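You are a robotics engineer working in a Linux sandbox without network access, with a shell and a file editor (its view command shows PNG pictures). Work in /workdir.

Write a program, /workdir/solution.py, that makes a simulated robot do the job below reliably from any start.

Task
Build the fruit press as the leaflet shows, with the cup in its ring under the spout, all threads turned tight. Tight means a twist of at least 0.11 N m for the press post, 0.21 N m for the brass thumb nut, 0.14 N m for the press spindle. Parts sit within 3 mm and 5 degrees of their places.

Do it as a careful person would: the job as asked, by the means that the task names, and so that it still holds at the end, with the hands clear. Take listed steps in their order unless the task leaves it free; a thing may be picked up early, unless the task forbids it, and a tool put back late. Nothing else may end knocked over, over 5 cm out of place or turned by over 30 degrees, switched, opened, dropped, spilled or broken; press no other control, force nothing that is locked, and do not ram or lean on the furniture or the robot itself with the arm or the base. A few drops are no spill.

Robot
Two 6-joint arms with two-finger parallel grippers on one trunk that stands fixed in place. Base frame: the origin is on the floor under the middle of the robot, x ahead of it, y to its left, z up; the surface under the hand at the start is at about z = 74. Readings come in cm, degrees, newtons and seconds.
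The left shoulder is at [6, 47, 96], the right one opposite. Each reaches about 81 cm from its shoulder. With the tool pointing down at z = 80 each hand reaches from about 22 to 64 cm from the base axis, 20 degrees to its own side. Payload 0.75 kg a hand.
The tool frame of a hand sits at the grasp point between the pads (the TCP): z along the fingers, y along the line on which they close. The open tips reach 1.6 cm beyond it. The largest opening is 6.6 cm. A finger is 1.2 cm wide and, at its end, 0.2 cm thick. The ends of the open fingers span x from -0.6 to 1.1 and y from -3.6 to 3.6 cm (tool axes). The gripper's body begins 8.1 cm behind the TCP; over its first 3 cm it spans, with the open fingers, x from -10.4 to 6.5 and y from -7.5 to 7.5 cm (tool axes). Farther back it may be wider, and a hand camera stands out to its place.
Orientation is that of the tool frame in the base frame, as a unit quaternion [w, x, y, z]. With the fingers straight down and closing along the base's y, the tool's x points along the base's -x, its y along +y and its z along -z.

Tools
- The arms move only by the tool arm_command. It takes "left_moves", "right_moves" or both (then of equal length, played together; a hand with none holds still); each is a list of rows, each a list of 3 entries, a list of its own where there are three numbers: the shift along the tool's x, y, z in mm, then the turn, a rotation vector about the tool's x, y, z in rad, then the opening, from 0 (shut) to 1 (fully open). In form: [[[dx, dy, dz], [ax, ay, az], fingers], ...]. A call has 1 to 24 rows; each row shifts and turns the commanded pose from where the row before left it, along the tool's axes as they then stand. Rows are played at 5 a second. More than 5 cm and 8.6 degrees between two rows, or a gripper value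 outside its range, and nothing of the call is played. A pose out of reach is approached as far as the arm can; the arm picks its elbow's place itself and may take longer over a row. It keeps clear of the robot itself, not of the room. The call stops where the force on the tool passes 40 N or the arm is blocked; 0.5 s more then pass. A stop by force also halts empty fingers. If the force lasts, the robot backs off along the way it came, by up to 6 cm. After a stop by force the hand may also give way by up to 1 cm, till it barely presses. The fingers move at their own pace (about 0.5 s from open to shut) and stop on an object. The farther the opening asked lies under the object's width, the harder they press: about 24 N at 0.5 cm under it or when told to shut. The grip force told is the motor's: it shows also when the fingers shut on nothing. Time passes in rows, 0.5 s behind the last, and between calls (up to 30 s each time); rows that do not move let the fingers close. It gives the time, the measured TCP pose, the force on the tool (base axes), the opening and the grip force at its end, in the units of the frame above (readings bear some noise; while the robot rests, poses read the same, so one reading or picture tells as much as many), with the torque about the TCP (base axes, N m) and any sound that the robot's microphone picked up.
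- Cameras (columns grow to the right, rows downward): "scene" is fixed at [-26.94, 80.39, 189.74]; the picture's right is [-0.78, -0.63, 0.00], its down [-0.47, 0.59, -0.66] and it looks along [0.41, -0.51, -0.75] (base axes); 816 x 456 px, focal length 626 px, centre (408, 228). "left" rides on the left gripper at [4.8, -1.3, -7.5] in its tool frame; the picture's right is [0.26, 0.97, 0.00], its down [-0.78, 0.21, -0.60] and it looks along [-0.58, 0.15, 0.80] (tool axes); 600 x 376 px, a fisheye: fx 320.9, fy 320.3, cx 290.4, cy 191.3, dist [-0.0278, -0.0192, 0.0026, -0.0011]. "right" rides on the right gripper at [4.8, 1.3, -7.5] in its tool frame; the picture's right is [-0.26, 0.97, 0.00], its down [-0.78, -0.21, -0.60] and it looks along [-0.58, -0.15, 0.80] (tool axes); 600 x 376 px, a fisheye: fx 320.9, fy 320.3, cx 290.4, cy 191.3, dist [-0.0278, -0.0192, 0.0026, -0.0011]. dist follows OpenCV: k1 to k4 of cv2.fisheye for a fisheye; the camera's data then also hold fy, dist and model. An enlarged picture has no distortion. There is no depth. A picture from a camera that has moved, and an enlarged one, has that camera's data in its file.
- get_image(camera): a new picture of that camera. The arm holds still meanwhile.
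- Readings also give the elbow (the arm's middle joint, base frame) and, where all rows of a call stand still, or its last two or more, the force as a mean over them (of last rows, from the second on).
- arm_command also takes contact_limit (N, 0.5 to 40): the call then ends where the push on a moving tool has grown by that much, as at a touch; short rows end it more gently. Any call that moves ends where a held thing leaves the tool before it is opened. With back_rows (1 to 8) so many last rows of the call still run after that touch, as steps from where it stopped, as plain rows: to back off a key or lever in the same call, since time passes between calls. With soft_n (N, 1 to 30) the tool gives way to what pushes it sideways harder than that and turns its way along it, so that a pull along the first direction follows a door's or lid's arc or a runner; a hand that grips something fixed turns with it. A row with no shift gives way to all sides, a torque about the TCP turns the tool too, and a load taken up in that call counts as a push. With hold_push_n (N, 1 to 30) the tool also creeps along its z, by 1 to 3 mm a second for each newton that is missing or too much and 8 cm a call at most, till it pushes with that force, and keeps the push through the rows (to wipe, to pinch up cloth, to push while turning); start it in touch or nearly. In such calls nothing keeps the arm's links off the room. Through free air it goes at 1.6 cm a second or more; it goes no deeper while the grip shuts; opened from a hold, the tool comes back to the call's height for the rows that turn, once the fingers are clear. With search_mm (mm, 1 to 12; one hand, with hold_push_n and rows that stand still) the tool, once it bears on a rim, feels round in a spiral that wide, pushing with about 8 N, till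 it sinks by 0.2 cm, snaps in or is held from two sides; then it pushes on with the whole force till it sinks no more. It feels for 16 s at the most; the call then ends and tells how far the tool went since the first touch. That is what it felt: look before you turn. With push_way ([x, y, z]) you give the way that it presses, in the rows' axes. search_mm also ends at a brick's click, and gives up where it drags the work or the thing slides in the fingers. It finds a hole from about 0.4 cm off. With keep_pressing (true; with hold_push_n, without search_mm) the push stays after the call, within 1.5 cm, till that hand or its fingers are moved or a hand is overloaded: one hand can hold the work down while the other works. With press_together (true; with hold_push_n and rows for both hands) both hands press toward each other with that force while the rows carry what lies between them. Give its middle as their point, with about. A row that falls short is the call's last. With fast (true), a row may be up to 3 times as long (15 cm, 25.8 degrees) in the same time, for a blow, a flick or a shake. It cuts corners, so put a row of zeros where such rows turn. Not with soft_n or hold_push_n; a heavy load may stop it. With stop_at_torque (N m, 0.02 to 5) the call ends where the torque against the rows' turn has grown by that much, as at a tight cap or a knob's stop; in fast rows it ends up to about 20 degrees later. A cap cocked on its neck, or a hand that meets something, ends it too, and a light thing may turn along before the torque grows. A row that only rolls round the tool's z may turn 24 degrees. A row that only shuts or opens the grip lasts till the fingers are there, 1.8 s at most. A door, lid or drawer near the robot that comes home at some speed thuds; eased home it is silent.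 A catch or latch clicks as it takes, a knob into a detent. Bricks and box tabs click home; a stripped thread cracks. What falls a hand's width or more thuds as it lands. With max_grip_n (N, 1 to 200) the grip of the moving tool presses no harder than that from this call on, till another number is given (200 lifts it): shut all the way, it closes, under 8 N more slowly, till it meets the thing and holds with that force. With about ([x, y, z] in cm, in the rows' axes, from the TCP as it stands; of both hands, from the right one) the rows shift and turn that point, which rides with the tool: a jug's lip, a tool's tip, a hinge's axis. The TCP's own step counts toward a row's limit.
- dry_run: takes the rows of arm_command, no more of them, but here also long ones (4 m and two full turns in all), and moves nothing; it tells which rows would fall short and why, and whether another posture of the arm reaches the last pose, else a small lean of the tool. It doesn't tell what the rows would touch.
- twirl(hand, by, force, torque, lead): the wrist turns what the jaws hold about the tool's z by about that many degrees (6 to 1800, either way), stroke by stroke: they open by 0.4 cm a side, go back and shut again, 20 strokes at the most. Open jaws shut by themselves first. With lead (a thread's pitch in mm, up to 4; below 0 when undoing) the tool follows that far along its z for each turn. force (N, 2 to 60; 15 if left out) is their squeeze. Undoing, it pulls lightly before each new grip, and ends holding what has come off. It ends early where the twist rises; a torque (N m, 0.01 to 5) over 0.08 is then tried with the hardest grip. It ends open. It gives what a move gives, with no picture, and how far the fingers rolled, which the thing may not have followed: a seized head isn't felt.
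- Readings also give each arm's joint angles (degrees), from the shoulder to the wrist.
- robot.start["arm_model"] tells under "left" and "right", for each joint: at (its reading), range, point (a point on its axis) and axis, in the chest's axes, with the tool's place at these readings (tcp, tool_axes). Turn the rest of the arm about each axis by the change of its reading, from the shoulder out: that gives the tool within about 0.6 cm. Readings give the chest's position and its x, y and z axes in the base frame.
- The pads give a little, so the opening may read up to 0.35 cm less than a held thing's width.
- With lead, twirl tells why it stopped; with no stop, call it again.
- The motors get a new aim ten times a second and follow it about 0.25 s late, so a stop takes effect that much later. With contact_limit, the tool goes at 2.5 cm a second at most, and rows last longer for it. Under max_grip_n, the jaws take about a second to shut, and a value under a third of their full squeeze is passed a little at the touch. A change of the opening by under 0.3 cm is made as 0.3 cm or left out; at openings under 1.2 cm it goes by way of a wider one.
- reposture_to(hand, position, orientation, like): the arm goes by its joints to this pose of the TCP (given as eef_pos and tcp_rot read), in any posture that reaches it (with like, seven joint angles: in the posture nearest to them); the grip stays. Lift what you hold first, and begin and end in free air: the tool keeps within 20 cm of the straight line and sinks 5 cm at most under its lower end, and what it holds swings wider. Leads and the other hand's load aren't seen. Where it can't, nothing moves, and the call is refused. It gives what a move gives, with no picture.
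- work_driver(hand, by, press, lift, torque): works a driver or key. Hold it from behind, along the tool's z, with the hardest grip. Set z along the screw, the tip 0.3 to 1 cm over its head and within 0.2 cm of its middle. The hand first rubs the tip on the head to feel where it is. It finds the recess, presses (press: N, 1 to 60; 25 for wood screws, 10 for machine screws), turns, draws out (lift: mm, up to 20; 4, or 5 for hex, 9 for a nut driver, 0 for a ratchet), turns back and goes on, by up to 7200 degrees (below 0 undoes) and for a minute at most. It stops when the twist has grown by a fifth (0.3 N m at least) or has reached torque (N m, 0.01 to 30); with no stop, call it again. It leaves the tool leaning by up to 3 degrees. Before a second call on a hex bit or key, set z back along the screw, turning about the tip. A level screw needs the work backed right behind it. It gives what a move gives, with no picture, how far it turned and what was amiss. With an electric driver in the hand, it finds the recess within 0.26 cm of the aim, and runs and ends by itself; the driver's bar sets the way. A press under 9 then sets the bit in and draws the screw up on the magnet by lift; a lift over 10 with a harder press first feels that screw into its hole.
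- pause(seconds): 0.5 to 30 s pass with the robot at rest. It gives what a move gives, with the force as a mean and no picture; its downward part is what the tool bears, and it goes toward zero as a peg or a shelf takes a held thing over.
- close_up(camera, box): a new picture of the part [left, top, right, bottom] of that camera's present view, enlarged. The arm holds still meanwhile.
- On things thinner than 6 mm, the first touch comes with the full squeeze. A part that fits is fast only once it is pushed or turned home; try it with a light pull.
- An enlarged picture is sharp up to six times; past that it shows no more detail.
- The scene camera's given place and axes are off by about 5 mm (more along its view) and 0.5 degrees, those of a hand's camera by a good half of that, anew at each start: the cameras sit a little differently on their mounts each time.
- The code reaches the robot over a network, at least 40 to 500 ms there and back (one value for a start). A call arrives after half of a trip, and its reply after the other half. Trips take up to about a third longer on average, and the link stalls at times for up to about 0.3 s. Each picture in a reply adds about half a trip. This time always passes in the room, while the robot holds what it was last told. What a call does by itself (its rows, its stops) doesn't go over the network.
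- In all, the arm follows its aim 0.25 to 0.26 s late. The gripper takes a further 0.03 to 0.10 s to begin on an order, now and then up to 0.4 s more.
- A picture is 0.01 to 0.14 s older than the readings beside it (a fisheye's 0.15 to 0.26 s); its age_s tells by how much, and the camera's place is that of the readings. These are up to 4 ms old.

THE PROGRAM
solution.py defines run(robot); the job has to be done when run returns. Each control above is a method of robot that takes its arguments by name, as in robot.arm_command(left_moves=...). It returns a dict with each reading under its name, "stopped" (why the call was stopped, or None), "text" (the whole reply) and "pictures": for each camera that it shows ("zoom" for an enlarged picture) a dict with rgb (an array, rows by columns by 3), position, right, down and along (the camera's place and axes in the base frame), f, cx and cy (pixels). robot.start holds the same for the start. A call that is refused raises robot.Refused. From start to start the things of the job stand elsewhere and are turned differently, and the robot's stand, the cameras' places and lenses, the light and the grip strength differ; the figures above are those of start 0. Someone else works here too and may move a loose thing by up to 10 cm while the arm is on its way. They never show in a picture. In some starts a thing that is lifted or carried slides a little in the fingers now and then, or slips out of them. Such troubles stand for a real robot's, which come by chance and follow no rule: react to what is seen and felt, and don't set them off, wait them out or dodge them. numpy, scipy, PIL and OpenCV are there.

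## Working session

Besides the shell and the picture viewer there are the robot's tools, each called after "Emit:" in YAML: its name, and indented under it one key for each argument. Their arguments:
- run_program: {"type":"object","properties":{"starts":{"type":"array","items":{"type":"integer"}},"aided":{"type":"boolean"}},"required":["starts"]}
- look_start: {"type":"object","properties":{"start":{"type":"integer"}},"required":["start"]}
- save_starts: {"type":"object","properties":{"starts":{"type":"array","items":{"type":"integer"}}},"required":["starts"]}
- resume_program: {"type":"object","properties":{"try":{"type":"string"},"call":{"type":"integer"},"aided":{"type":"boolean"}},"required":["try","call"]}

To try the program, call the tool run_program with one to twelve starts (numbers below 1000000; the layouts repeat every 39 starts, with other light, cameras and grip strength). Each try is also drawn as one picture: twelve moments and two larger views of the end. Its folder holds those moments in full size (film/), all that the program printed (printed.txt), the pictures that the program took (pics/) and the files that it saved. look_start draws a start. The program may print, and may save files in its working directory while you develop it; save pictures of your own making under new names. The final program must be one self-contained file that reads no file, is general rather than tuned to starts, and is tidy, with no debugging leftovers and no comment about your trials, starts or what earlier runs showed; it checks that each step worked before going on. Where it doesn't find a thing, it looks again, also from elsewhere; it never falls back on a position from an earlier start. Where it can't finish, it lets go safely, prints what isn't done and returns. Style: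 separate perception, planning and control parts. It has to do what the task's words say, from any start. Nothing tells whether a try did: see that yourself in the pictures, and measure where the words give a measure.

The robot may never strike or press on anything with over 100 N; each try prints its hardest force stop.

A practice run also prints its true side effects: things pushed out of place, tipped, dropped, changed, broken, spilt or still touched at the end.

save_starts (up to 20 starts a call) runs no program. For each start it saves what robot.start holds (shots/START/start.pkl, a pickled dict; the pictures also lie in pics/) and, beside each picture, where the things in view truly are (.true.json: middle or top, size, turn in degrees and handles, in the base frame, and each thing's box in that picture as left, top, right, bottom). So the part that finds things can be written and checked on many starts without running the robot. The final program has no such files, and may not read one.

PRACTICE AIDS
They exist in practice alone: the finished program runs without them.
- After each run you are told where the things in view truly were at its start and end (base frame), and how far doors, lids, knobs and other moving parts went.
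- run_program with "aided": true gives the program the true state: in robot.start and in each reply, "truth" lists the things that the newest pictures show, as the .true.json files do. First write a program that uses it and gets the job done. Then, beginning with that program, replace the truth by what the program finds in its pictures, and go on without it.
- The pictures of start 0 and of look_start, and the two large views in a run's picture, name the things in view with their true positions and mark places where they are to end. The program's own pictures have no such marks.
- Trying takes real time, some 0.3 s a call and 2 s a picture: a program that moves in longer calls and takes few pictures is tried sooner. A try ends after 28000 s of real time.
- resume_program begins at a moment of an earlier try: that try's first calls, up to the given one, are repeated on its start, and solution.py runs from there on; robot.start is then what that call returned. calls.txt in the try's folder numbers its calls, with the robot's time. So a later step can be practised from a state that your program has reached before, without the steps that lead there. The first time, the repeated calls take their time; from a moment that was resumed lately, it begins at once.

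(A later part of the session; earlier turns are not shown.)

```bash
cd /workdir && cat src/d_vision.py src/e_scene.py
```

```text
# ======================================================================================================================
# Perception: from pictures to poses
# ======================================================================================================================

Fit = namedtuple("Fit", "pose information support seen")


class Picture:
    """A pinhole picture, the pose of its camera, and what is known to stand in the way."""

    def __init__(self, data):
        self.rgb = data["rgb"]
        self.stated = pose(data["position"], squared_up(np.stack([data["right"], data["down"], data["along"]], 1)))
        self.camera = self.stated
        self.focal, self.centre = data["f"], np.array([data["cx"], data["cy"]]) - 0.5
        self.size = np.array(self.rgb.shape[1::-1])
        self.covered = np.zeros(self.rgb.shape[:2], np.uint8)
        self.hiders = []
        self.light = cv2.GaussianBlur((self.rgb / np.float32(128)) ** np.float32(2.2), (0, 0), 0.8)

    def pixels(self, points):
        """Where points that are given in the camera's frame lie in the picture."""
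        return points[..., :2] / points[..., 2:].clip(0.3) * self.focal + self.centre

    def cover(self, corners, margin):
        """Marks the hull of some points, given in the camera's frame, as hiding what lies behind it."""
        hull = cv2.convexHull(self.pixels(corners).clip(-2e4, 2e4).astype(np.int32))
        cv2.fillConvexPoly(self.covered, hull, 1)
        cv2.polylines(self.covered, [hull], True, 1, 2 * max(1, round(margin)))

    def shows(self, frame, points, solids=()):
        """Which points of a part with this pose and these solids can be seen."""
        local = moved(inv(self.camera) @ frame, points)
        pixels = self.pixels(local)
        shown = (local[:, 2] > 1) & (pixels > 4).all(1) & (pixels < self.size - 5).all(1)
        shown[shown] = self.covered[pixels[shown, 1].astype(int), pixels[shown, 0].astype(int)] == 0
        obstacles = placed(frame, solids) + self.hiders
        if obstacles and shown.any():
            shown[shown] = ~Solids(obstacles).hide(self.camera[:3, 3], moved(frame, points[shown]))
        return shown

    def colours(self):
        """How well each pixel passes for each colour that the parts have, from 0 to 255."""
        rgb = cv2.GaussianBlur(self.rgb, (0, 0), 1.0).astype(np.float32) + 4
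        ratios = np.log(rgb[..., :2] / rgb[..., 1:])
        grey = (np.abs(ratios).max(2) < 0.2) & (rgb[..., 1] > 70) & (self.covered == 0)
        bench = np.median(rgb[grey], 0) if grey.sum() > 500 else np.full(3, 130.0)
        red, green, blue = np.moveaxis(np.log(rgb / bench), 2, 0)

        def above(value, low, high):
            return ((value - low) / (high - low)).clip(0, 1).astype(np.float32)

        warm, reddish = above(red - blue, 0.2, 0.4), above(red - 3 * green + 2 * blue, 0.1, 0.4)
        bright = above(np.maximum(red, green), -0.65, -0.4)
        shares = {"red": warm * reddish, "wood": warm * (1 - reddish), "plain": 1 - warm, "light": bright,
                  "dark": (1 - warm) * (1 - bright), "paper": above(red - blue, 0.04, 0.1) * above(blue, -0.6, -0.4)}
        return {name: (255 * share).astype(np.uint8) for name, share in shares.items()}

    def edges_across(self, pixels, normals, signs, reach):
        """For each pixel the offset along its normal to the likeliest edge within reach, and that edge's contrast."""
        steps = np.arange(-reach - 1, reach + 1.01, 0.5)
        profile = 0
        for aside in (-1.5, 0, 1.5):
            at = (pixels + aside * normals[:, ::-1] * [1, -1])[:, None] + normals[:, None] * steps[:, None]
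            profile = profile + cv2.remap(self.light, at.astype(np.float32), None, cv2.INTER_LINEAR,
                                          borderMode=cv2.BORDER_REPLICATE) / 3
        slope, steps = profile[:, 2:] - profile[:, :-2], steps[1:-1]
        strength = np.where(signs[:, None] * slope[..., 0] < 0, 0, norm(slope, axis=2))
        contrast = strength / np.sqrt(profile[:, 1:-1].mean(2) + 0.02) * 64
        peak = np.zeros(strength.shape, bool)
        peak[:, 1:-1] = (strength[:, 1:-1] >= strength[:, 2:]) & (strength[:, 1:-1] >= strength[:, :-2])
        merit = peak * np.sqrt(contrast) * np.exp(-0.8 * (steps / reach) ** 2)
        best, rows = merit.argmax(1).clip(1, len(steps) - 2), np.arange(len(pixels))
        before, at, after = (strength[rows, best + k] for k in (-1, 0, 1))
        offsets = steps[best] + (0.25 * (before - after) / np.minimum(before - 2 * at + after, -1e-6)).clip(-0.5, 0.5)
        return offsets, contrast[rows, best] * peak[rows, best]


def match_edges(picture, shape, frame, reach):
    """How far the picture's edges lie from those of the posed shape, how that changes with a twist, and weights."""
    view = inv(picture.camera) @ frame
    points, ways, signs = shape.outline(inv(view)[:3, 3])
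    shown = picture.shows(frame, points, shape.solids)
    if not shown.any():
        return np.zeros(0), np.zeros((0, 6)), np.zeros(0)
    points, local = points[shown], moved(view, points[shown])
    pixels = picture.pixels(local)
    along = picture.pixels(local + 0.01 * ways[shown] @ view[:3, :3].T) - pixels
    normals = along[:, ::-1] * [1, -1] / (norm(along, axis=1, keepdims=True) + 1e-12)
    offsets, contrast = picture.edges_across(pixels, normals, signs[shown], reach)
    pull = np.c_[normals, -(normals * local[:, :2]).sum(1) / local[:, 2]] * picture.focal / local[:, 2:] @ view[:3, :3]
    return offsets, np.c_[pull, np.cross(points, pull)], ((contrast - 2) / 6).clip(0, 1)


def fit_shape(pictures, shape, guess, doubt, reach=0.4):
    """Moves a shape from a guessed pose, whose twist has the covariance doubt, till its edges lie on the pictures'.

    The guess may be off by about reach, in cm."""
    scale = max(picture.focal / norm(picture.camera[:3, 3] - guess[:3, 3]) for picture in pictures)
    frame, prior, pixels = guess, inv(doubt), max(3.0, reach * scale)
    for step in range(30):
        offsets, rates, weights = map(np.concatenate, zip(*(match_edges(p, shape, frame, pixels) for p in pictures)))
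        twist, known = np.zeros(6), to_twist(inv(guess) @ frame)
        for width in (0.7, 0.45, 0.3):
            trust = weights / (1 + ((offsets - rates @ twist) / (width * pixels)) ** 2) ** 2 / (0.45 * pixels) ** 2
            information = rates.T @ (rates * trust[:, None])
            twist = np.linalg.solve(information + prior, rates.T @ (trust * offsets) - prior @ known)
        frame = frame @ from_twist(twist)
        if norm(rates @ twist) <= 0.07 * pixels * math.sqrt(len(offsets)) or step > 18:
            if pixels == 2:
                break
            pixels = max(2, 0.62 * pixels)
    agreeing = np.sqrt(weights) * np.exp(-0.5 * ((offsets - rates @ twist) / 0.8) ** 2)
    return Fit(frame, information, agreeing.sum() / max(1, len(offsets)), len(offsets))


def colour_support(pictures, shape, frame):
    """The share of a posed shape's visible spots that have their colour."""
    points, shares = np.array([point for _, point in shape.spots]), []
    for picture in pictures:
        pixels = picture.pixels(moved(inv(picture.camera) @ frame, points)).round().astype(int)
        shares += [picture.colours[colour][y, x] / 255 for (colour, _), (x, y), shown
                   in zip(shape.spots, pixels, picture.shows(frame, points)) if shown]
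    return np.mean(shares) if shares else 0.0


def likely_places(picture, shape, area, yaws=None, level=TABLE, cell=0.3, count=4):
    """Poses at which an upright shape may stand in the area (middle, half sizes), judged by key edges and colours.

    The picture is laid flat at each height that matters, so that moving the shape only shifts its pattern."""
    keys = shape.edges[shape.edges[:, 7] > 0]
    keys = keys[np.linspace(0, len(keys) - 1, min(len(keys), 110)).astype(int)]
    spots = np.array([point for _, point in shape.spots])
    border = int(norm(np.vstack([keys[:, :2], spots[:, :2]]), axis=1).max() / cell) + 2
    middle, half = np.asarray(area[0][:2]), (np.ones(2) * area[1] / cell).astype(int)
    x, y = np.meshgrid(*(middle[i] + cell * np.arange(-half[i] - border, half[i] + border + 1) for i in (0, 1)))
    soft = cv2.GaussianBlur(picture.rgb, (0, 0), max(0.5, 0.45 * cell * picture.focal / norm(picture.camera[:3, 3] - [*middle, level])))
    layers = {}

    def layer(z):
        if z not in layers:
            at = picture.pixels(moved(inv(picture.camera), np.stack([x, y, 0 * x + level + z], -1))).astype(np.float32)
            hidden = cv2.dilate(cv2.remap(picture.covered, at, None, cv2.INTER_NEAREST, borderValue=1), np.ones((3, 3)))
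            flat = cv2.remap(soft, at, None, cv2.INTER_LINEAR).astype(np.float32)
            slopes = cv2.Sobel(flat, -1, 1, 0) / 8, cv2.Sobel(flat, -1, 0, 1) / 8
            across = [np.abs(slopes[1] * math.cos(a) - slopes[0] * math.sin(a)).max(2) for a in np.arange(8) * np.pi / 8]
            maps = {k: cv2.GaussianBlur((across[k] - across[k - 4]) / (across[k] + across[k - 4] + 4), (0, 0), 0.6)
                    for k in range(8)}
            maps.update({name: cv2.remap(picture.colours[name], at, None, cv2.INTER_LINEAR) / np.float32(255) - 0.7
                         for name in {name for name, _ in shape.spots}})
            layers[z] = {name: np.where(hidden, np.float32(0), values) for name, values in maps.items()}
        return layers[z]

    yaws = (np.arange(0, shape.period, 4.0) if shape.period else [0.0]) if yaws is None else yaws
    scores = np.zeros((len(yaws), 2 * half[1] + 1, 2 * half[0] + 1), np.float32)
    for score, yaw in zip(scores, yaws):
        ways = np.round((np.degrees(np.arctan2(keys[:, 4], keys[:, 3])) + yaw) / 22.5).astype(int) % 8
        for points, names in ((keys[:, :3], ways), (spots, [name for name, _ in shape.spots])):
            total = np.zeros_like(score)
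            for (u, v), z, name in zip(np.round(moved(turn("z", yaw), points)[:, :2] / cell).astype(int) + border,
                                       np.round(points[:, 2] * 2) / 2, names):
                total += layer(z)[name][v:v + score.shape[0], u:u + score.shape[1]]
            score += total / len(points)
    best, turned, places = scores.max(0), scores.argmax(0), []
    for _ in range(count):
        v, u = np.unravel_index(best.argmax(), best.shape)
        if best[v, u] > 0:
            places.append((best[v, u], standing(*(middle + cell * ([u, v] - half)), level, yaws[turned[v, u]])))
        cv2.circle(best, (int(u), int(v)), int(1.5 / cell), -1.0, -1)
    return places


def fisheye_slopes(lens, pixels):
    """The directions, as slopes against the camera's axis, in which pixels of a hand's camera look."""
    plain = (pixels - [lens["cx"], lens["cy"]]) / [lens["f"], lens["fy"]]
    bent = angle = norm(plain, axis=-1, keepdims=True) + 1e-9
    for _ in range(6):
        angle = bent / np.polyval([*lens["dist"][::-1], 1], angle ** 2)
    return plain / bent * np.tan(angle)


class Zoom:
    """Chooses the box of a hand's camera whose enlargement, the square round its corners, holds a given field."""

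    def __init__(self, lens):
        height, width = lens["rgb"].shape[:2]
        columns = [span for span in itertools.combinations(range(0, width + 1, 20), 2) if span[1] - span[0] >= 80]
        rows = [span for span in itertools.combinations(range(0, height + 1, 25), 2) if span[1] - span[0] >= 50]
        self.boxes = np.array([(left, top, right, bottom) for left, right in columns for top, bottom in rows])
        slopes = fisheye_slopes(lens, self.boxes[:, [[0, 1], [2, 1], [0, 3], [2, 3]]])
        self.middles, self.halves = (slopes.min(1) + slopes.max(1)) / 2, np.ptp(slopes, axis=1).max(1) / 2

    def box_for(self, points, margin):
        slopes = (points[:, :2] / points[:, 2:].clip(0.3)).clip(-2, 2)
        needed = np.maximum(self.middles - slopes.min(0), slopes.max(0) - self.middles).max(1) + margin
        return self.boxes[(self.halves + 8 * (needed - self.halves).clip(0)).argmin()].tolist()


Sighting = namedtuple("Sighting", "hand joints press whitening")


class Calibration:
    """Where the press stands, and by how much the joints and cameras of both hands are off their readings.

    All of it is solved together from the poses in which the hands' cameras have seen the press."""

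    DOUBT = np.r_[12, 12, 0.05, 2, np.tile([1.2, 0.8, 0.8, 3.5, 2, 3.5, 0.3, 0.3, 0.6, 0.006, 0.006, 0.006], 2)]
    SLACK = spread(0.05, 0.12)

    def __init__(self, mounts):
        self.mounts, self.sightings = mounts, []
        self.expected = np.r_[48, 5, TABLE, np.zeros(25)]
        self.values, self.covariance = self.expected.copy(), np.diag(self.DOUBT ** 2)

    @staticmethod
    def _of(hand, values):
        return values[4:16] if hand == "left" else values[16:]

    @property
    def press(self):
        return standing(*self.values[:4])

    def expect(self, place, within):
        self.values[:2] = self.expected[:2] = place
        self.covariance[[0, 1], [0, 1]] = within ** 2

    def offsets(self, hand):
        return self._of(hand, self.values)[:6]

    def mount(self, hand):
        return self.mounts[hand] @ from_twist(self._of(hand, self.values)[6:])

    def _press_seen(self, values, hand, joints):
        own = self._of(hand, values)
        return inv(tool_of(hand, joints + own[:6]) @ self.mounts[hand] @ from_twist(own[6:])) @ standing(*values[:4])

    def _rates(self, errors):
        """Errors at the present values, and how they change with each value."""
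        at = errors(self.values)
        return at, np.stack([(errors(self.values + step) - at) / step.sum() for step in np.diag(1e-4 * self.DOUBT)], -1)

    def doubt(self, hand, joints):
        """The covariance of the press's pose, as a hand's camera will see it at these joint readings."""
        back = inv(self._press_seen(self.values, hand, joints))
        _, rates = self._rates(lambda values: to_twist(back @ self._press_seen(values, hand, joints)))
        return rates @ self.covariance @ rates.T + adjoint(back) @ self.SLACK @ adjoint(back).T

    def add(self, hand, joints, seen, information):
        carry = adjoint(inv(seen))
        noise = inv(information + inv(spread(10, 30))) + carry @ self.SLACK @ carry.T
        self.sightings.append(Sighting(hand, joints, seen, np.linalg.cholesky(inv(noise)).T))
        groups = [(hand, *(np.array([s[k] for s in self.sightings if s.hand == hand]) for k in (1, 2, 3)))
                  for hand in sorted({s.hand for s in self.sightings})]

        def errors(values):
            return np.concatenate([np.einsum("nij,nj->ni", whitening, to_twist(inv(press) @ self._press_seen(values, hand, q)))
                                   for hand, q, press, whitening in groups])

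        for softness in (np.inf, 8.0, 4.0):
            at, rates = self._rates(errors)
            trust = 1 / (1 + (at ** 2).sum(1) / softness ** 2)
            self.covariance = inv(np.einsum("n,nij,nik->jk", trust, rates, rates) + np.diag(self.DOUBT ** -2.0))
            self.values -= self.covariance @ (np.einsum("n,nij,ni->j", trust, rates, at)
                                              + (self.values - self.expected) / self.DOUBT ** 2)


# ======================================================================================================================
# Perception: what is where
# ======================================================================================================================

class Part:
    """A thing of the job: its pose on the bench or in the press, or else its pose in the tool that holds it."""

    def __init__(self, name, shape):
        self.name, self.shape = name, shape
        self.pose = self.in_tool = self.rack = self.seat = self.grip_width = None

    @property
    def solids(self):
        return [] if self.pose is None else placed(self.pose, self.shape.solids)


class World:
    """All that is known about the bench."""

    def __init__(self, calibration):
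        self.calibration = calibration
        self.base = Part("base", BASE)
        self.stave_rack, self.post_rack = Part("stave rack", STAVE_RACK), Part("post rack", POST_RACK)
        self.staves = self._racked("stave", STAVE, self.stave_rack, STAVE_SEATS)
        self.posts = self._racked("post", POST, self.post_rack, POST_SEATS)
        self.nuts = self._racked("nut", NUT, self.post_rack, NUT_SEATS)
        self.hoop, self.ram, self.yoke = Part("hoop", HOOP), Part("ram", RAM), Part("yoke", YOKE)
        self.spindle, self.cup, self.leaflet = Part("spindle", SPINDLE), Part("cup", CUP), Part("leaflet", LEAFLET)
        self.loose = [self.stave_rack, self.post_rack, self.hoop, self.ram, self.yoke, self.cup, self.leaflet, self.spindle]
        self.parts = [self.base, *self.loose, *self.staves, *self.posts, *self.nuts]
        self.surveyed = False

    @staticmethod
    def _racked(name, shape, rack, seats):
        parts = [Part(f"{name} {k + 1}", shape) for k in range(len(seats))]
        for part, seat in zip(parts, seats):
            part.rack, part.seat = rack, seat
        return parts

    @property
    def press(self):
        return self.calibration.press

    def contents(self, rack):
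        return [part for part in self.parts if part.rack is rack]

    def shape_of(self, part):
        """A part's shape with whatever stands in it."""
        return part.shape.joined([(inner.shape, inner.seat) for inner in self.contents(part)])

    def put(self, part, frame):
        part.pose = frame
        for inner in self.contents(part):
            inner.pose = None if frame is None else frame @ inner.seat

    def build_in(self, part, seat):
        part.rack, part.seat, part.pose = self.base, seat, self.press @ seat

    def part_solids(self, without=()):
        self.put(self.base, self.press)
        return [solid for part in self.parts if part not in without for solid in part.solids]

    def obstacles(self, without=()):
        """Everything that an arm has to keep off; before the survey that is all the room the parts might fill."""
        x, y = self.press[:2, 3]
        solids = room_solids(self.press) + self.part_solids(without)
        if not self.surveyed:
            solids.append(block((0, 200), both(200), (0, TABLE + 17)))
        if self.leaflet.pose is None:
            solids.append(block((x + 17, 200), (y - 60, y + 5), (0, TABLE + 27)))
        return solids


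Finding = namedtuple("Finding", "pose support")
UPRIGHT = spread([0.6, 0.6, 0.12], [0.3, 0.3, 3])


def footprint(picture, bench):
    """The middle and half sizes of the piece of the bench (lowest and highest corner) that a picture shows."""
    cells = np.stack([*grid(*(np.arange(bench[0][i], bench[1][i] + 1, 2.0) for i in (0, 1))), ], 1)
    cells = cells[picture.shows(np.eye(4), np.c_[cells, np.full(len(cells), TABLE + 2)])]
    return ((cells.min(0) + cells.max(0)) / 2, np.ptp(cells, axis=0) / 2 + 3) if len(cells) > 20 else None


def find_shape(pictures, shape, bench, levels=(TABLE,), doubt=UPRIGHT, yaws=None, hints=()):
    """The pose on a piece of the bench at which a shape agrees best with some pictures, or None."""
    leads = []
    for picture in pictures:
        area = footprint(picture, bench)
        for level in levels if area else ():
            leads += likely_places(picture, shape, area, yaws, level, count=2)
    tried, findings = [], []
    for guess in [*hints, *(lead[1] for lead in sorted(leads, key=lambda lead: -lead[0]))]:
        if len(tried) < 5 and all(norm(guess[:3, 3] - other[:3, 3]) > 0.8 for other in tried):
            tried.append(guess)
            fit = fit_shape(pictures, shape, guess, doubt, 0.5)
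            if fit.seen >= 25:
                findings.append(Finding(fit.pose, fit.support * min(1, 0.15 + colour_support(pictures, shape, fit.pose))))
    return max(findings, key=lambda finding: finding.support, default=None)


class Eyes:
    """Takes pictures with the hands' cameras and keeps the calibration and the world up to date with them."""

    def __init__(self, robot, world, arms):
        self.robot, self.world, self.arms, self.calibration = robot, world, arms, world.calibration
        self.zoom = Zoom(robot.start["pictures"]["left"])

    def _aim(self, picture, without=()):
        """Gives a picture its camera's true pose and all that may hide something from it, but for some parts."""
        hand, without = picture.hand, [inner for part in without for inner in (part, *self.world.contents(part))]
        picture.camera = tool_of(hand, picture.read + self.calibration.offsets(hand)) @ self.calibration.mount(hand)
        picture.hiders = picture.robot_solids + room_solids(self.world.press)[1:2] + self.world.part_solids(without)
        picture.hiders += [solid for part, solids in picture.loads if part not in without for solid in solids]
        return picture

    def photograph(self, hand, points, margin=0.04, without=()):
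        """An enlarged picture that holds some points."""
        arm, mount = self.arms[hand], self.calibration.mount(hand)
        box = self.zoom.box_for(moved(inv(arm.tool @ mount), points), margin)
        picture = Picture(self.robot.close_up(camera=hand, box=box)["pictures"]["zoom"])
        picture.hand, picture.read = hand, arm.read
        for sign in (1, -1):
            picture.cover(moved(inv(mount), finger_corners(arm.width, sign, (1.7, -4.4, -5.6))), 0.012 * picture.focal)
        picture.robot_solids = [solid for other in self.arms.values() if other is not arm
                                for solid in other.solids]
        picture.loads = [(other.load, other.load_solids) for other in self.arms.values() if other.load]
        return self._aim(picture, without)

    def overview(self, reply):
        """Finds the press roughly in the picture of the scene camera. Tells whether that worked."""
        picture = Picture(reply["pictures"]["scene"])
        for arm in self.arms.values():
            for solid in arm.solids:
                picture.cover(moved(inv(picture.camera), corners_of(solid)), 1)
        found = find_shape([picture], BASE, ((25, -25), (72, 35)), doubt=spread([1, 1, 0.3], [0.4, 0.4, 3]),
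                           yaws=np.arange(-20, 21, 4.0))
        if found and found.support > 0.55:
            self.calibration.expect(found.pose[:2, 3], 2.0)
        return bool(found and found.support > 0.55)

    def sight_press(self, hand):
        """Looks at the press and calibrates with it. Gives its pose as this hand sees it from here, or None."""
        calibration, arm = self.calibration, self.arms[hand]
        doubt = calibration.doubt(hand, arm.read)
        off = math.sqrt(np.trace(doubt[:3, :3])) + 10 * math.sqrt(np.trace(doubt[3:, 3:]))
        corners = [corners_of(solid) for solid in BASE.solids if off > 0.3 or solid[0][2, 3] > 2]
        picture = self.photograph(hand, moved(calibration.press, np.vstack(corners)), 0.02 + min(0.3, off / 50), [self.world.base])
        fit = fit_shape([picture], BASE, calibration.press, 4 * doubt, min(0.7, 0.1 + off))
        if fit.support < 0.7 and off > 0.25:
            area, yaws = (calibration.press[:3, 3], min(30, 3 + 2 * off)), yaw_of(calibration.press) + np.arange(-9, 10, 3.0)
            leads = [lead for lift in (-3, -1.5, 0, 1.5, 3) for lead in likely_places(picture, BASE, area, yaws, TABLE + lift, 0.4, 2)]
            fits = [fit_shape([picture], BASE, guess, spread(3, 5), 0.7) for _, guess in sorted(leads, key=lambda lead: -lead[0])[:3]]
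            fit = max([fit, *fits], key=lambda fit: fit.support * (fit.seen >= 60))
        note("press", hand, off=off, support=fit.support, seen=fit.seen, err=to_twist(inv(calibration.press) @ fit.pose) * [1, 1, 1, 57, 57, 57], show=(picture, BASE, fit.pose), quiet=off < 0.3 and fit.support > 0.7)
        if fit.seen < 60 or fit.support < (0.7 if off > 0.25 else 0.55):
            return None
        seen = inv(picture.camera) @ fit.pose
        calibration.add(hand, arm.read, seen, fit.information)
        return arm.tool @ calibration.mount(hand) @ seen

    def press_in(self, picture):
        """The pose of the press as it shows in a close picture, which is truer there than the calibration."""
        world, calibration = self.world, self.calibration
        shape, doubt = world.shape_of(world.base), calibration.doubt(picture.hand, picture.read)
        fit = fit_shape([self._aim(picture, [world.base])], shape, world.press, 4 * doubt, 0.35)
        note("press in", support=fit.support, seen=fit.seen, err=to_twist(inv(world.press) @ fit.pose) * [1, 1, 1, 57, 57, 57], show=(picture, shape, fit.pose))
        return fit.pose if fit.seen >= 40 and fit.support > 0.45 else world.press

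    def load_in(self, picture):
        """Measures how a hand holds its load. Tells whether the load was seen."""
        arm = self.arms[picture.hand]
        part, pads = arm.load, arm.tool @ shift(PAD_MIDDLE, 0, 1.0)
        guess = arm.tool @ part.in_tool
        fit = fit_shape([self._aim(picture, [part])], part.shape, guess, spread_about(guess, pads, [0.15, 0.06, 0.15], [1.5, 3, 1.5]), 0.4)
        note("load", part.name, support=fit.support, seen=fit.seen, err=adjoint(inv(pads) @ guess) @ to_twist(inv(guess) @ fit.pose) * [1, 1, 1, 57, 57, 57], show=(picture, part.shape, fit.pose))
        if fit.seen >= 12 and fit.support > 0.45:
            part.in_tool = inv(arm.tool) @ fit.pose
        return fit.seen >= 12 and fit.support > 0.45

    def locate(self, hand, part):
        """Looks closely at a part, and at the rack that it stands in. Tells whether it is still about there."""
        world = self.world
        picture = self.photograph(hand, moved(part.pose, part.shape.corners), 0.25 if part.rack else 0.1)
        for seen, shifts, degrees in [(part.rack, [0.6, 0.6, 0.12], [0.3, 0.3, 3]), (part, [0.1, 0.1, 0.05], [1.5, 1.5, 2])] \
                if part.rack else [(part, [0.6, 0.6, 0.12], [1, 1, 3])]:
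            shape, doubt = world.shape_of(seen), spread_about(seen.pose, pose(moved(seen.pose, seen.shape.middle)), shifts, degrees)
            fit = fit_shape([self._aim(picture, [seen])], shape, seen.pose, doubt, 0.2 + shifts[0])
            note("locate", seen.name, support=fit.support, seen=fit.seen, err=to_twist(inv(seen.pose) @ fit.pose) * [1, 1, 1, 57, 57, 57], show=(picture, shape, fit.pose))
            if fit.seen < 12 or fit.support < 0.45:
                return False
            world.put(seen, fit.pose)
        return True

    def scan(self, hand):
        """A wide picture of what lies beyond the fingers."""
        return self.photograph(hand, moved(self.arms[hand].tool @ self.calibration.mount(hand), [(-0.65, -1.1, 1), (0.65, 0.2, 1)]), 0)

    def search(self, part, pictures, near=None):
        """Looks for a loose part in some pictures: all over the bench, or near a place. Tells whether it was found."""
        world, middle = self.world, self.world.press[:2, 3]
        bench = (middle - [23, 63], middle + [40, 63]) if near is None else (near[:2] - 14, near[:2] + 14)
        for picture in pictures:
            self._aim(picture, [part])
        if part is world.spindle:
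            found = self._spindle(pictures, bench)
        else:
            yaws = np.arange(-40, 41, 2.0) if part is world.leaflet else None
            found = find_shape(pictures, world.shape_of(part), bench, yaws=yaws)
        note("search", part.name, support=found and found.support, at=found and found.pose[:3, 3], yaw=found and yaw_of(found.pose), lean=found and lean_of(found.pose))
        if found and found.support > 0.5:
            world.put(part, found.pose)
        return bool(found and found.support > 0.5)

    def _spindle(self, pictures, bench):
        """The spindle stands in the post rack or lies about."""
        findings = []
        if self.world.post_rack.pose is not None:
            upright = self.world.post_rack.pose @ SPINDLE_SEAT
            findings += [fit_shape(pictures, SPINDLE, upright @ turn("z", yaw), spread(0.15, [2, 2, 10]), 0.5)
                         for yaw in range(0, 180, 15)]
        lying = find_shape(pictures, LYING_SPINDLE, bench, (TABLE, TABLE + BOARD_TOP), spread([0.6, 0.6, 0.5], [10, 6, 4]))
        findings = [Finding(fit.pose, fit.support) for fit in findings if fit.seen >= 25]
        findings += [Finding(lying.pose @ LYING, lying.support)] if lying else []
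        return max(findings, key=lambda finding: finding.support, default=None)
```

```bash
cd /workdir && cat src/f_planning.py src/g_control.py
```

```text
# ======================================================================================================================
# Planning: free paths, viewpoints and grasps
# ======================================================================================================================

TAKING_GAP, RELEASE_GAP, LIFT, HANDOVER_COST = 0.55, 0.3, 2.8, 3.0


class Stuck(Exception):
    """A step cannot be done the way it was tried."""


def balls_in(solids):
    """Balls that roughly fill some solids."""
    balls = []
    for middle, half, bore in solids:
        if bore > 0 or (bore == 0 and half[0] > 1.5 * half[2]):
            radius = max(0.45, min(half[2], (half[0] - bore) / 2))
            rim = half[0] - min(radius, (half[0] - bore) / 2)
            spots = [(*at, z) for at in polygon(rim, 14) * np.cos(np.pi / 14) for z in {*both(max(0, half[2] - radius))}]
        else:
            radius = half.min()
            spots = itertools.product(*(np.linspace(*both(h - radius), math.ceil(min(12, h / radius - 0.1))) for h in half))
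        balls += [(*moved(middle, spot), radius) for spot in spots]
    return np.array(balls).reshape(-1, 4)


class Space:
    """The room that one arm has among some solids, with a given opening and perhaps a load (solids in the tool's frame)."""

    def __init__(self, hand, solids, opening=FULL_OPENING, load=()):
        self.hand, self.solids = hand, Solids(solids)
        self.groups = [finger_balls(opening), body_balls(hand) + [0, 0, 0, 0.2]] + ([balls_in(load)] if load else [])

    def clearance(self, joints, enough=3.0):
        """How far the arm keeps from everything in each posture; far below zero where it cannot take the posture."""
        result = np.full(len(joints), -9.0)
        able = joint_room(joints) > -3
        if able.any():
            elbow, wrist, tool = arm_frames(self.hand, joints[able])
            links = np.concatenate([moved(frame, np.outer(np.linspace(*ends, 6), UP))
                                    for frame, ends in ((elbow, (-20, 0)), (wrist, (-25, -3)))], 1)
            sets = [(moved(tool, balls[:, :3]), balls[:, 3]) for balls in self.groups] + [(links, 3.5)]
            result[able] = np.min([self.solids.clearance(*balls, enough) for balls in sets], 0)
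        return result

    def route(self, start, goal, margin=2.5):
        """A joint path that keeps the margin, or near its ends as much of it as the ends have."""
        ends = np.array([start, goal])
        places, rooms = tool_of(self.hand, ends)[:, :3, 3], self.clearance(ends, margin)

        def free(path):
            away = norm(tool_of(self.hand, path)[:, None, :3, 3] - places, axis=2)
            needed = np.minimum((rooms - 0.15 * np.abs(rooms) - 0.1 + 0.15 * away).min(1), margin - 0.1)
            return self.clearance(path, margin) >= needed

        def leg(first, second):
            return np.linspace(first, second, 2 + int(np.abs((second - first) * [1, 1, 1, 0.4, 0.4, 0.25]).max() / 1.2))

        if free(leg(start, goal)).all():
            return leg(start, goal)
        random = np.random.default_rng(0)
        lifted = [joints_for(self.hand, shift(z=rise) @ tool @ shift(z=-back))
                  for tool in tool_of(self.hand, ends) for rise, back in ((4, 0), (9, 0), (0, 5), (7, 5), (15, 8))]
        blends = [start + (goal - start) * share for share in (0, 0.3, 0.7, 1)]
        raised = [q + [0, -back, -up, 0, 0, 0] for q in blends for back, up in ((12, -5), (25, -8), (40, -15), (15, 15))]
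        loose = start + (goal - start) * random.random((40, 1)) + random.normal([0, -25, 5, 0, 0, 0], 18, (40, 6))
        nodes = np.vstack([lifted, raised, loose])
        nodes = nodes[joint_room(nodes) > 0]
        nodes = np.vstack([ends, nodes[free(nodes)]])
        lengths = norm((nodes[:, None] - nodes) * [1, 1, 0.8, 0.3, 0.4, 0.3], axis=2) + 6
        checked = {}
        while len(checked) < 250:
            order = shortest_way(lengths)
            if not order:
                break
            for pair in zip(order, order[1:]):
                if pair not in checked:
                    checked[pair] = free(leg(*nodes[list(pair)])).all()
                if not checked[pair]:
                    lengths[pair] = lengths[pair[::-1]] = np.inf
                    break
            else:
                return np.vstack([leg(nodes[i], nodes[j]) for i, j in zip(order, order[1:])])
        raise Stuck(f"no free way for the {self.hand} arm")


def shortest_way(lengths):
    """The nodes on the shortest way from node 0 to node 1."""
    costs, before = lengths[0].copy(), np.zeros(len(lengths), int)
    for _ in range(5):
        through = costs[:, None] + lengths
        before = np.where(through.min(0) < costs, through.argmin(0), before)
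        costs = np.minimum(costs, through.min(0))
    order = [1] if np.isfinite(costs[1]) else []
    while order and order[0] != 0:
        order.insert(0, int(before[order[0]]))
    return order


def bearing_from(hand, place):
    return math.degrees(math.atan2(*(place[:2] - shoulder_of(hand)[:2])[::-1]))


def viewpoints(space, mount, target, distances, margin=3.0):
    """Postures in which the hand's camera has a point in clear view beyond the fingers, and their distances."""
    swing, tilt, roll, distance = grid(np.arange(-75, 76, 25), np.arange(0, 61, 12), np.arange(-150, 151, 30), distances)
    tools = pointing((0, 0, 0), bearing_from(space.hand, target) + swing, tilt, roll)
    sight = np.array([-0.1, 0.05 * SIDES[space.hand], 1.0])
    tools[:, :3, 3] = target - np.einsum("nij,nj->ni", tools[:, :3, :3], mount[:3, 3] + np.outer(distance, sight))
    joints = joints_for(space.hand, tools)
    able = np.flatnonzero(joint_room(joints) > 3)
    able = able[space.clearance(joints[able], margin) >= margin]
    return joints[able], distance[able]


def way_up(hand, joints, height):
    """A joint path that takes the fingers straight up, swinging them out only as far as the arm's reach asks."""
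    tool, path = tool_of(hand, joints), [joints]
    bearing, tilt = bearing_from(hand, tool[:3, 3]), 0
    for z in np.arange(tool[2, 3] + 1, height + 1):
        for tilt in np.arange(tilt, 90, 1.0):
            swung = turn("z", bearing) @ turn("y", -tilt) @ turn("z", -bearing) @ tool
            posture = joints_for(hand, pose((*tool[:2, 3], z), swung[:3, :3]))
            if posture[2] > 35 and posture[4] < 118:
                path.append(posture)
                break


def parking(hand):
    return joints_for(hand, pointing(shoulder_of(hand) + [24, -6 * SIDES[hand], 22], -14 * SIDES[hand], 10))




def posture_cost(joints):
    """Grows as a joint nears an end of its range, and is endless where there is no room left to correct."""
    room = joint_room(joints)
    return np.where(room < 3, np.inf, ((13 - room).clip(0) / 6) ** 2)


def opening_for(width, gap):
    return min(FULL_OPENING, width + 2 * gap)


def grip_costs(hand, solids, grips, frames, away, gap):
    """The cost of each grip on a part in each of some poses: the open hand comes and goes along its fingers, the
    part along a shift that leads away."""
    tools = frames @ np.array([grip.tool for grip in grips])[:, None]
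    widths, costs = (np.array([grip[k] for grip in grips])[:, None] for k in (1, 2))
    postures = [joints_for(hand, tools @ shift(z=-back)) for back in (0, 2, 5)]
    ends = [postures[0], postures[2], joints_for(hand, pose(away) @ tools)]
    costs = costs + np.max([posture_cost(joints) for joints in ends], 0) + 1.2 * (1 + tools[..., 2, 2])
    costs[np.ptp(ends, axis=0).max(-1) > 60] = np.inf
    for width in np.unique(widths):
        space, clear = Space(hand, solids, opening_for(width, gap)), np.full(costs.shape, 0.6)
        for joints in postures:
            chosen = np.isfinite(costs) & (widths == width) & (clear > 0.05)
            clear[chosen] = np.minimum(clear[chosen], space.clearance(joints[chosen], 0.6))
        costs += np.where(clear > 0.05, ((0.6 - clear) / 0.4) ** 2, np.inf)
    return costs


def other_hand(hand):
    return "left" if hand == "right" else "right"


def putting_costs(hand, solids, shape, grips, target):
    """The cost of each grip for each seat of a target and each way round that the part fits there."""
    return np.stack([cost + grip_costs(hand, solids, grips, seat @ shape.symmetries,
                                       target.hover + UP * max(0, target.mouth - seat[2, 3]), RELEASE_GAP)
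                     for seat, cost in zip(target.seats, target.costs)], 1)


def in_world(target, press):
    return target._replace(seats=[press @ seat for seat in target.seats], mouth=target.mouth + press[2, 3])


def meeting(giver, held, shape, costs, solids):
    """Where one hand, holding a part, can give it to the other, whose grips have some costs.

    Gives the cost of that, the giver's joints and the taker's grip, or None."""
    taker, offers = other_hand(giver), []
    in_the_way = Solids(placed(held.tool, hand_solids(held.width, 2 * RELEASE_GAP))
                        + placed(held.tool @ shift(z=-3), hand_solids(held.width + 2 * RELEASE_GAP)))
    for k in np.argsort(costs)[:min(60, np.isfinite(costs).sum())]:
        grip = shape.grips[k]
        balls, tools = np.vstack([finger_balls(opening_for(grip.width, TAKING_GAP)), body_balls(taker)]), shape.symmetries @ grip.tool
        room = np.min([in_the_way.clearance(moved(tools @ shift(z=-back), balls[:, :3]), balls[:, 3], 1.5) for back in (0, 3)], 0)
        offers += [Grip(tool, grip.width, costs[k] + 1.5 - free) for tool, free in zip(tools, room) if free > 0.3]
    offers = sorted(offers, key=lambda grip: grip.cost)[:150]
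    x, y, z, swing, tilt, roll = grid((29, 37), (-9, 0, 9), (106,), (-45, -20, 0, 20, 45), (5, 20, 35, 50, 65), (-75, -45, -20, 0, 20, 45, 75))
    tools = pointing(np.c_[x, y, z], swing - 60 * SIDES[giver], tilt, roll)
    postures = joints_for(giver, tools)
    ease = posture_cost(postures) + posture_cost(joints_for(giver, tools @ shift(z=-5)))
    postures, frames, ease = postures[ease < 2], tools[ease < 2] @ inv(held.tool), ease[ease < 2]
    if not offers:
        return None
    takes = frames @ np.array([grip.tool for grip in offers])[:, None]
    totals = np.array([grip.cost for grip in offers])[:, None] + ease + 3 * (1 - np.abs(frames[:, 2, 2]))
    totals += np.maximum(posture_cost(joints_for(taker, takes)), posture_cost(joints_for(taker, takes @ shift(z=-5))))
    for offer, place in zip(*np.unravel_index(np.argsort(totals, axis=None)[:min(40, np.isfinite(totals).sum())], totals.shape)):
        giving = Space(giver, solids, held.width, placed(inv(held.tool), shape.solids))
        taking = Space(taker, solids + arm_solids(giver, postures[place], held.width)[:2])
        if min(giving.clearance(postures[place][None]), taking.clearance(joints_for(taker, takes[offer, place])[None])) > 2:
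            return totals[offer, place], postures[place], offers[offer]
    return None


Pick = namedtuple("Pick", "cost hand part grip")


def plan_pick(world, parts, target):
    """The hand, the part out of some alike and the grip with which a target is best served."""
    shape, target, picks, takes, puts = parts[0].shape, in_world(target, world.press), [], {}, {}
    variants = np.concatenate([shape.symmetries @ lean for lean in [np.eye(4), *shape.leans]])
    frames = np.concatenate([part.pose @ variants for part in parts])
    for hand in SIDES:
        takes[hand] = grip_costs(hand, world.obstacles(parts if len(parts) == 1 else ()), shape.grips, frames, LIFT * UP, TAKING_GAP)
        takes[hand] += np.tile(np.arange(len(variants)) >= len(shape.symmetries), len(parts))
        puts[hand] = putting_costs(hand, world.obstacles(parts), shape, shape.grips, target).min((1, 2))

    def pick(hand, k, cost):
        part, variant = divmod(takes[hand][k].argmin(), len(variants))
        return Pick(cost + takes[hand][k].min(), hand, parts[part], (variants[variant], shape.grips[k]))

    for hand in SIDES:
        k = (takes[hand].min(1) + puts[hand]).argmin()
        picks.append(pick(hand, k, puts[hand][k]))
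    for hand in SIDES:
        ease = takes[hand].min(1)
        for k in np.argsort(ease + np.random.default_rng(0).random(len(ease)))[:8]:
            if ease[k] + HANDOVER_COST + puts[other_hand(hand)].min() < min(pick.cost for pick in picks):
                met = meeting(hand, shape.grips[k], shape, puts[other_hand(hand)], world.obstacles(parts))
                picks += [pick(hand, k, HANDOVER_COST + met[0])] if met else []
    best = min(picks, key=lambda pick: pick.cost)
    if not np.isfinite(best.cost):
        raise Stuck(f"no grip brings the {parts[0].name} to its place")
    return best

# ======================================================================================================================
# Control
# ======================================================================================================================

def tool_reading(reply, hand):
    w, *axis = reply[hand + "_tcp_rot"]
    return from_twist([*reply[hand + "_eef_pos"], *(np.array(axis) / norm(axis) * 2 * math.atan2(norm(axis), w))])


def joint_reading(reply, hand):
    """The joint readings, sharpened with the finer reading of the tool's pose."""
    joints = np.delete(reply[hand + "_joint angles"], 2).astype(float)
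    weights = np.array([1 / 0.01] * 3 + [1 / 0.002] * 3)
    rates = jacobian(hand, joints) * weights[:, None]
    error = to_twist(inv(tool_of(hand, joints)) @ tool_reading(reply, hand)) * weights
    return joints + np.linalg.solve(rates.T @ rates + np.eye(6) / 0.1 ** 2, rates.T @ error)


def usual_trail(hand, joints):
    """By how much the joints trail their commands when falling (first row) and rising, through weight and friction."""
    out = norm((arm_frames(hand, joints)[1][:3, 3] - shoulder_of(hand))[:2])
    return [0, -0.022 * out, -0.52, 0, -0.17, 0] + np.outer([-1, 1], [0.14, 0.2 + 0.012 * out, 0.42, 0.2, 0.23, 0.18])


class Arm:
    """Moves one arm along paths of true joint angles.

    Friction makes each joint trail its command, so the command leads it by what it has trailed in that direction."""

    JUMP = np.array([0.13, 0.2, 0.25, 0.45, 0.33, 0.4])

    def __init__(self, robot, hand, calibration):
        self.robot, self.hand, self.calibration = robot, hand, calibration
        self.extra_trail, self.rising = np.zeros((2, 6)), np.zeros(6, int)
        self.opening, self.load, self.in_step = FULL_OPENING, None, False
        self._take(robot.start)
        self.sent = tool_reading(robot.start, hand)

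    def _take(self, reply):
        self.read = joint_reading(reply, self.hand)
        self.width, self.stopped = reply[self.hand + "_gripper_width"], reply.get("stopped")
        self.force, self.torque = (np.array(reply[self.hand + key]) for key in ("_wrist_force", "_ft_torque"))

    @property
    def joints(self):
        return self.read + self.calibration.offsets(self.hand)

    @property
    def tool(self):
        return tool_of(self.hand, self.joints)

    @property
    def solids(self):
        return arm_solids(self.hand, self.joints, self.width)

    @property
    def load_pose(self):
        return self.tool @ self.load.in_tool

    @property
    def load_solids(self):
        return placed(self.load_pose, self.load.shape.solids) if self.load else []

    def _trail(self, read):
        return usual_trail(self.hand, read) + self.extra_trail

    def get_in_step(self):
        """Rows are steps from the robot's commanded pose, which is only known after it was given in full."""
        tool = tool_of(self.hand, self.read)
        self._take(self.robot.reposture_to(hand=self.hand, position=tool[:3, 3].tolist(), orientation=quaternion_of(tool),
                                           like=np.insert(self.read, 2, 0).tolist()))
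        self.sent, self.in_step = tool, True

    def _play(self, commands, openings=None, **options):
        """Sends commanded joint angles as rows."""
        tools = tool_of(self.hand, commands)
        openings = np.full(len(tools), self.opening) if openings is None else openings
        steps = to_twist(inv(np.concatenate([self.sent[None], tools[:-1]])) @ tools)
        rows = [[(10 * step[:3]).tolist(), step[3:].tolist(), float(np.clip(opening / FULL_OPENING, 0, 1))]
                for step, opening in zip(steps, openings)]
        reply = self.robot.arm_command(**{self.hand + "_moves": rows}, **options)
        self._take(reply)
        self.sent = tool_reading(reply, self.hand) if self.stopped else tools[-1]
        self.in_step = self.in_step and not self.stopped

    @property
    def _command(self):
        command = joints_for(self.hand, self.sent)
        return self.read if np.isnan(command).any() else self.read + wrapped(command - self.read)

    def _commands(self, postures):
        """The commands that bring the joints to each posture in turn."""
        commands, reached = [self._command], self.read.copy()
        for goal in postures - self.calibration.offsets(self.hand):
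            going = np.abs(goal - reached) > 0.15 * self.JUMP
            self.rising[going], reached[going] = (goal > reached)[going], goal[going]
            commands.append(np.where(going, reached + self._trail(reached)[self.rising, range(6)], commands[-1]))
        return np.array(commands[1:])

    def _learn(self, before):
        """Takes note of how far the joints trail after a move through free air."""
        surprise = self._command - self.read - self._trail(self.read)[self.rising, range(6)]
        slid = (2 * self.rising - 1) * (self.read - before) > 0.8 * self.JUMP
        self.extra_trail[self.rising, range(6)] += 0.3 * surprise.clip(-1, 1) * slid

    def follow(self, path, pace=1.0, free=True, **options):
        """Runs along a joint path, starting and ending gently. Tells whether it got to the end."""
        far, turned = gap_between(*(tool_of(self.hand, part) for part in (path[:-1], path[1:])))
        run = np.r_[0, np.cumsum(np.max([far / 3.2, turned / 6.2, np.abs(np.diff(path, axis=0)).max(1) / 9], 0))] / pace
        legs = max(1, math.ceil(run[-1] / 19))
        ramp = np.ones(1)
        while ramp.sum() < run[-1] / legs:
            ramp = np.minimum(1, 0.3 * np.minimum(np.arange(len(ramp) + 1), np.arange(len(ramp), -1, -1)) + 0.3)
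        for leg in range(legs):
            marks = (leg + np.cumsum(ramp) / ramp.sum()) * run[-1] / legs
            before = self.read
            self._play(self._commands(np.stack([np.interp(marks, run, angles) for angles in path.T], 1)), **options)
            if self.stopped:
                return False
            if free and self.in_step:
                self._learn(before)
        return True

    def trace(self, tools, pace=0.4, free=True, **options):
        """Takes the tool through a series of poses."""
        path = np.vstack([self.joints, joints_for(self.hand, tools)])
        if not joint_room(path[1:]).min() > -4:
            raise Stuck(f"out of the {self.hand} arm's reach")
        return self.follow(path, pace, free, **options)

    def line(self, goal, pace=0.4, free=True, **options):
        far, turned = gap_between(self.tool, goal)
        return self.trace(between(self.tool, goal, np.linspace(0, 1, 2 + int(far + turned / 3))[1:]), pace, free, **options)

    def settle(self, goal, points, within=0.05, tries=6):
        """Corrects the tool till points that ride with it are where the goal puts them. Tells how far off they stay.

        A sticking joint cannot creep, so as few joints as will do back off a little and slide in anew."""
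        weights = np.array([1, 1, 0.3]) / math.sqrt(len(points))

        def errors(joints):
            tool = tool_of(self.hand, joints)
            return np.r_[((moved(goal, points) - moved(tool, points)) * weights).ravel(), 2 * to_twist(inv(tool) @ goal)[3:]]

        for attempt in range(tries + 1):
            error = errors(self.joints)
            if attempt == tries or norm(error) < within:
                note("settle", tries=attempt, off=norm(error), quiet=attempt < tries)
                return norm(error)
            rates = np.stack([(error - errors(self.joints + step)) / 0.01 for step in 0.01 * np.eye(6)], 1)
            scatter, options = 0.22 * self.JUMP * norm(rates, axis=0), []
            for chosen in itertools.product((0, 1), repeat=6):
                step = np.linalg.solve((rates * chosen).T @ (rates * chosen) + 2e-5 * np.eye(6), (rates * chosen).T @ error)
                options.append((norm(error - rates @ step) ** 2 + norm(scatter * chosen) ** 2, step))
            step = min(options[1:], key=lambda option: option[0])[1]
            sign, trail = 2 * self.rising - 1, self._trail(self.read)
            command = self._command + step
            back = command - sign * (step != 0) * (trail[1] - trail[0] + 1.6 * self.JUMP)
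            self._play(np.array([back, back, command]))

    def relax(self):
        """Takes the push off whatever the tool leans on, leaving the joints where they are."""
        self._play((self.read + self._trail(self.read).mean(0))[None])

    def open_to(self, opening, **options):
        self.opening = opening
        self._play(self._command[None], **options)
```

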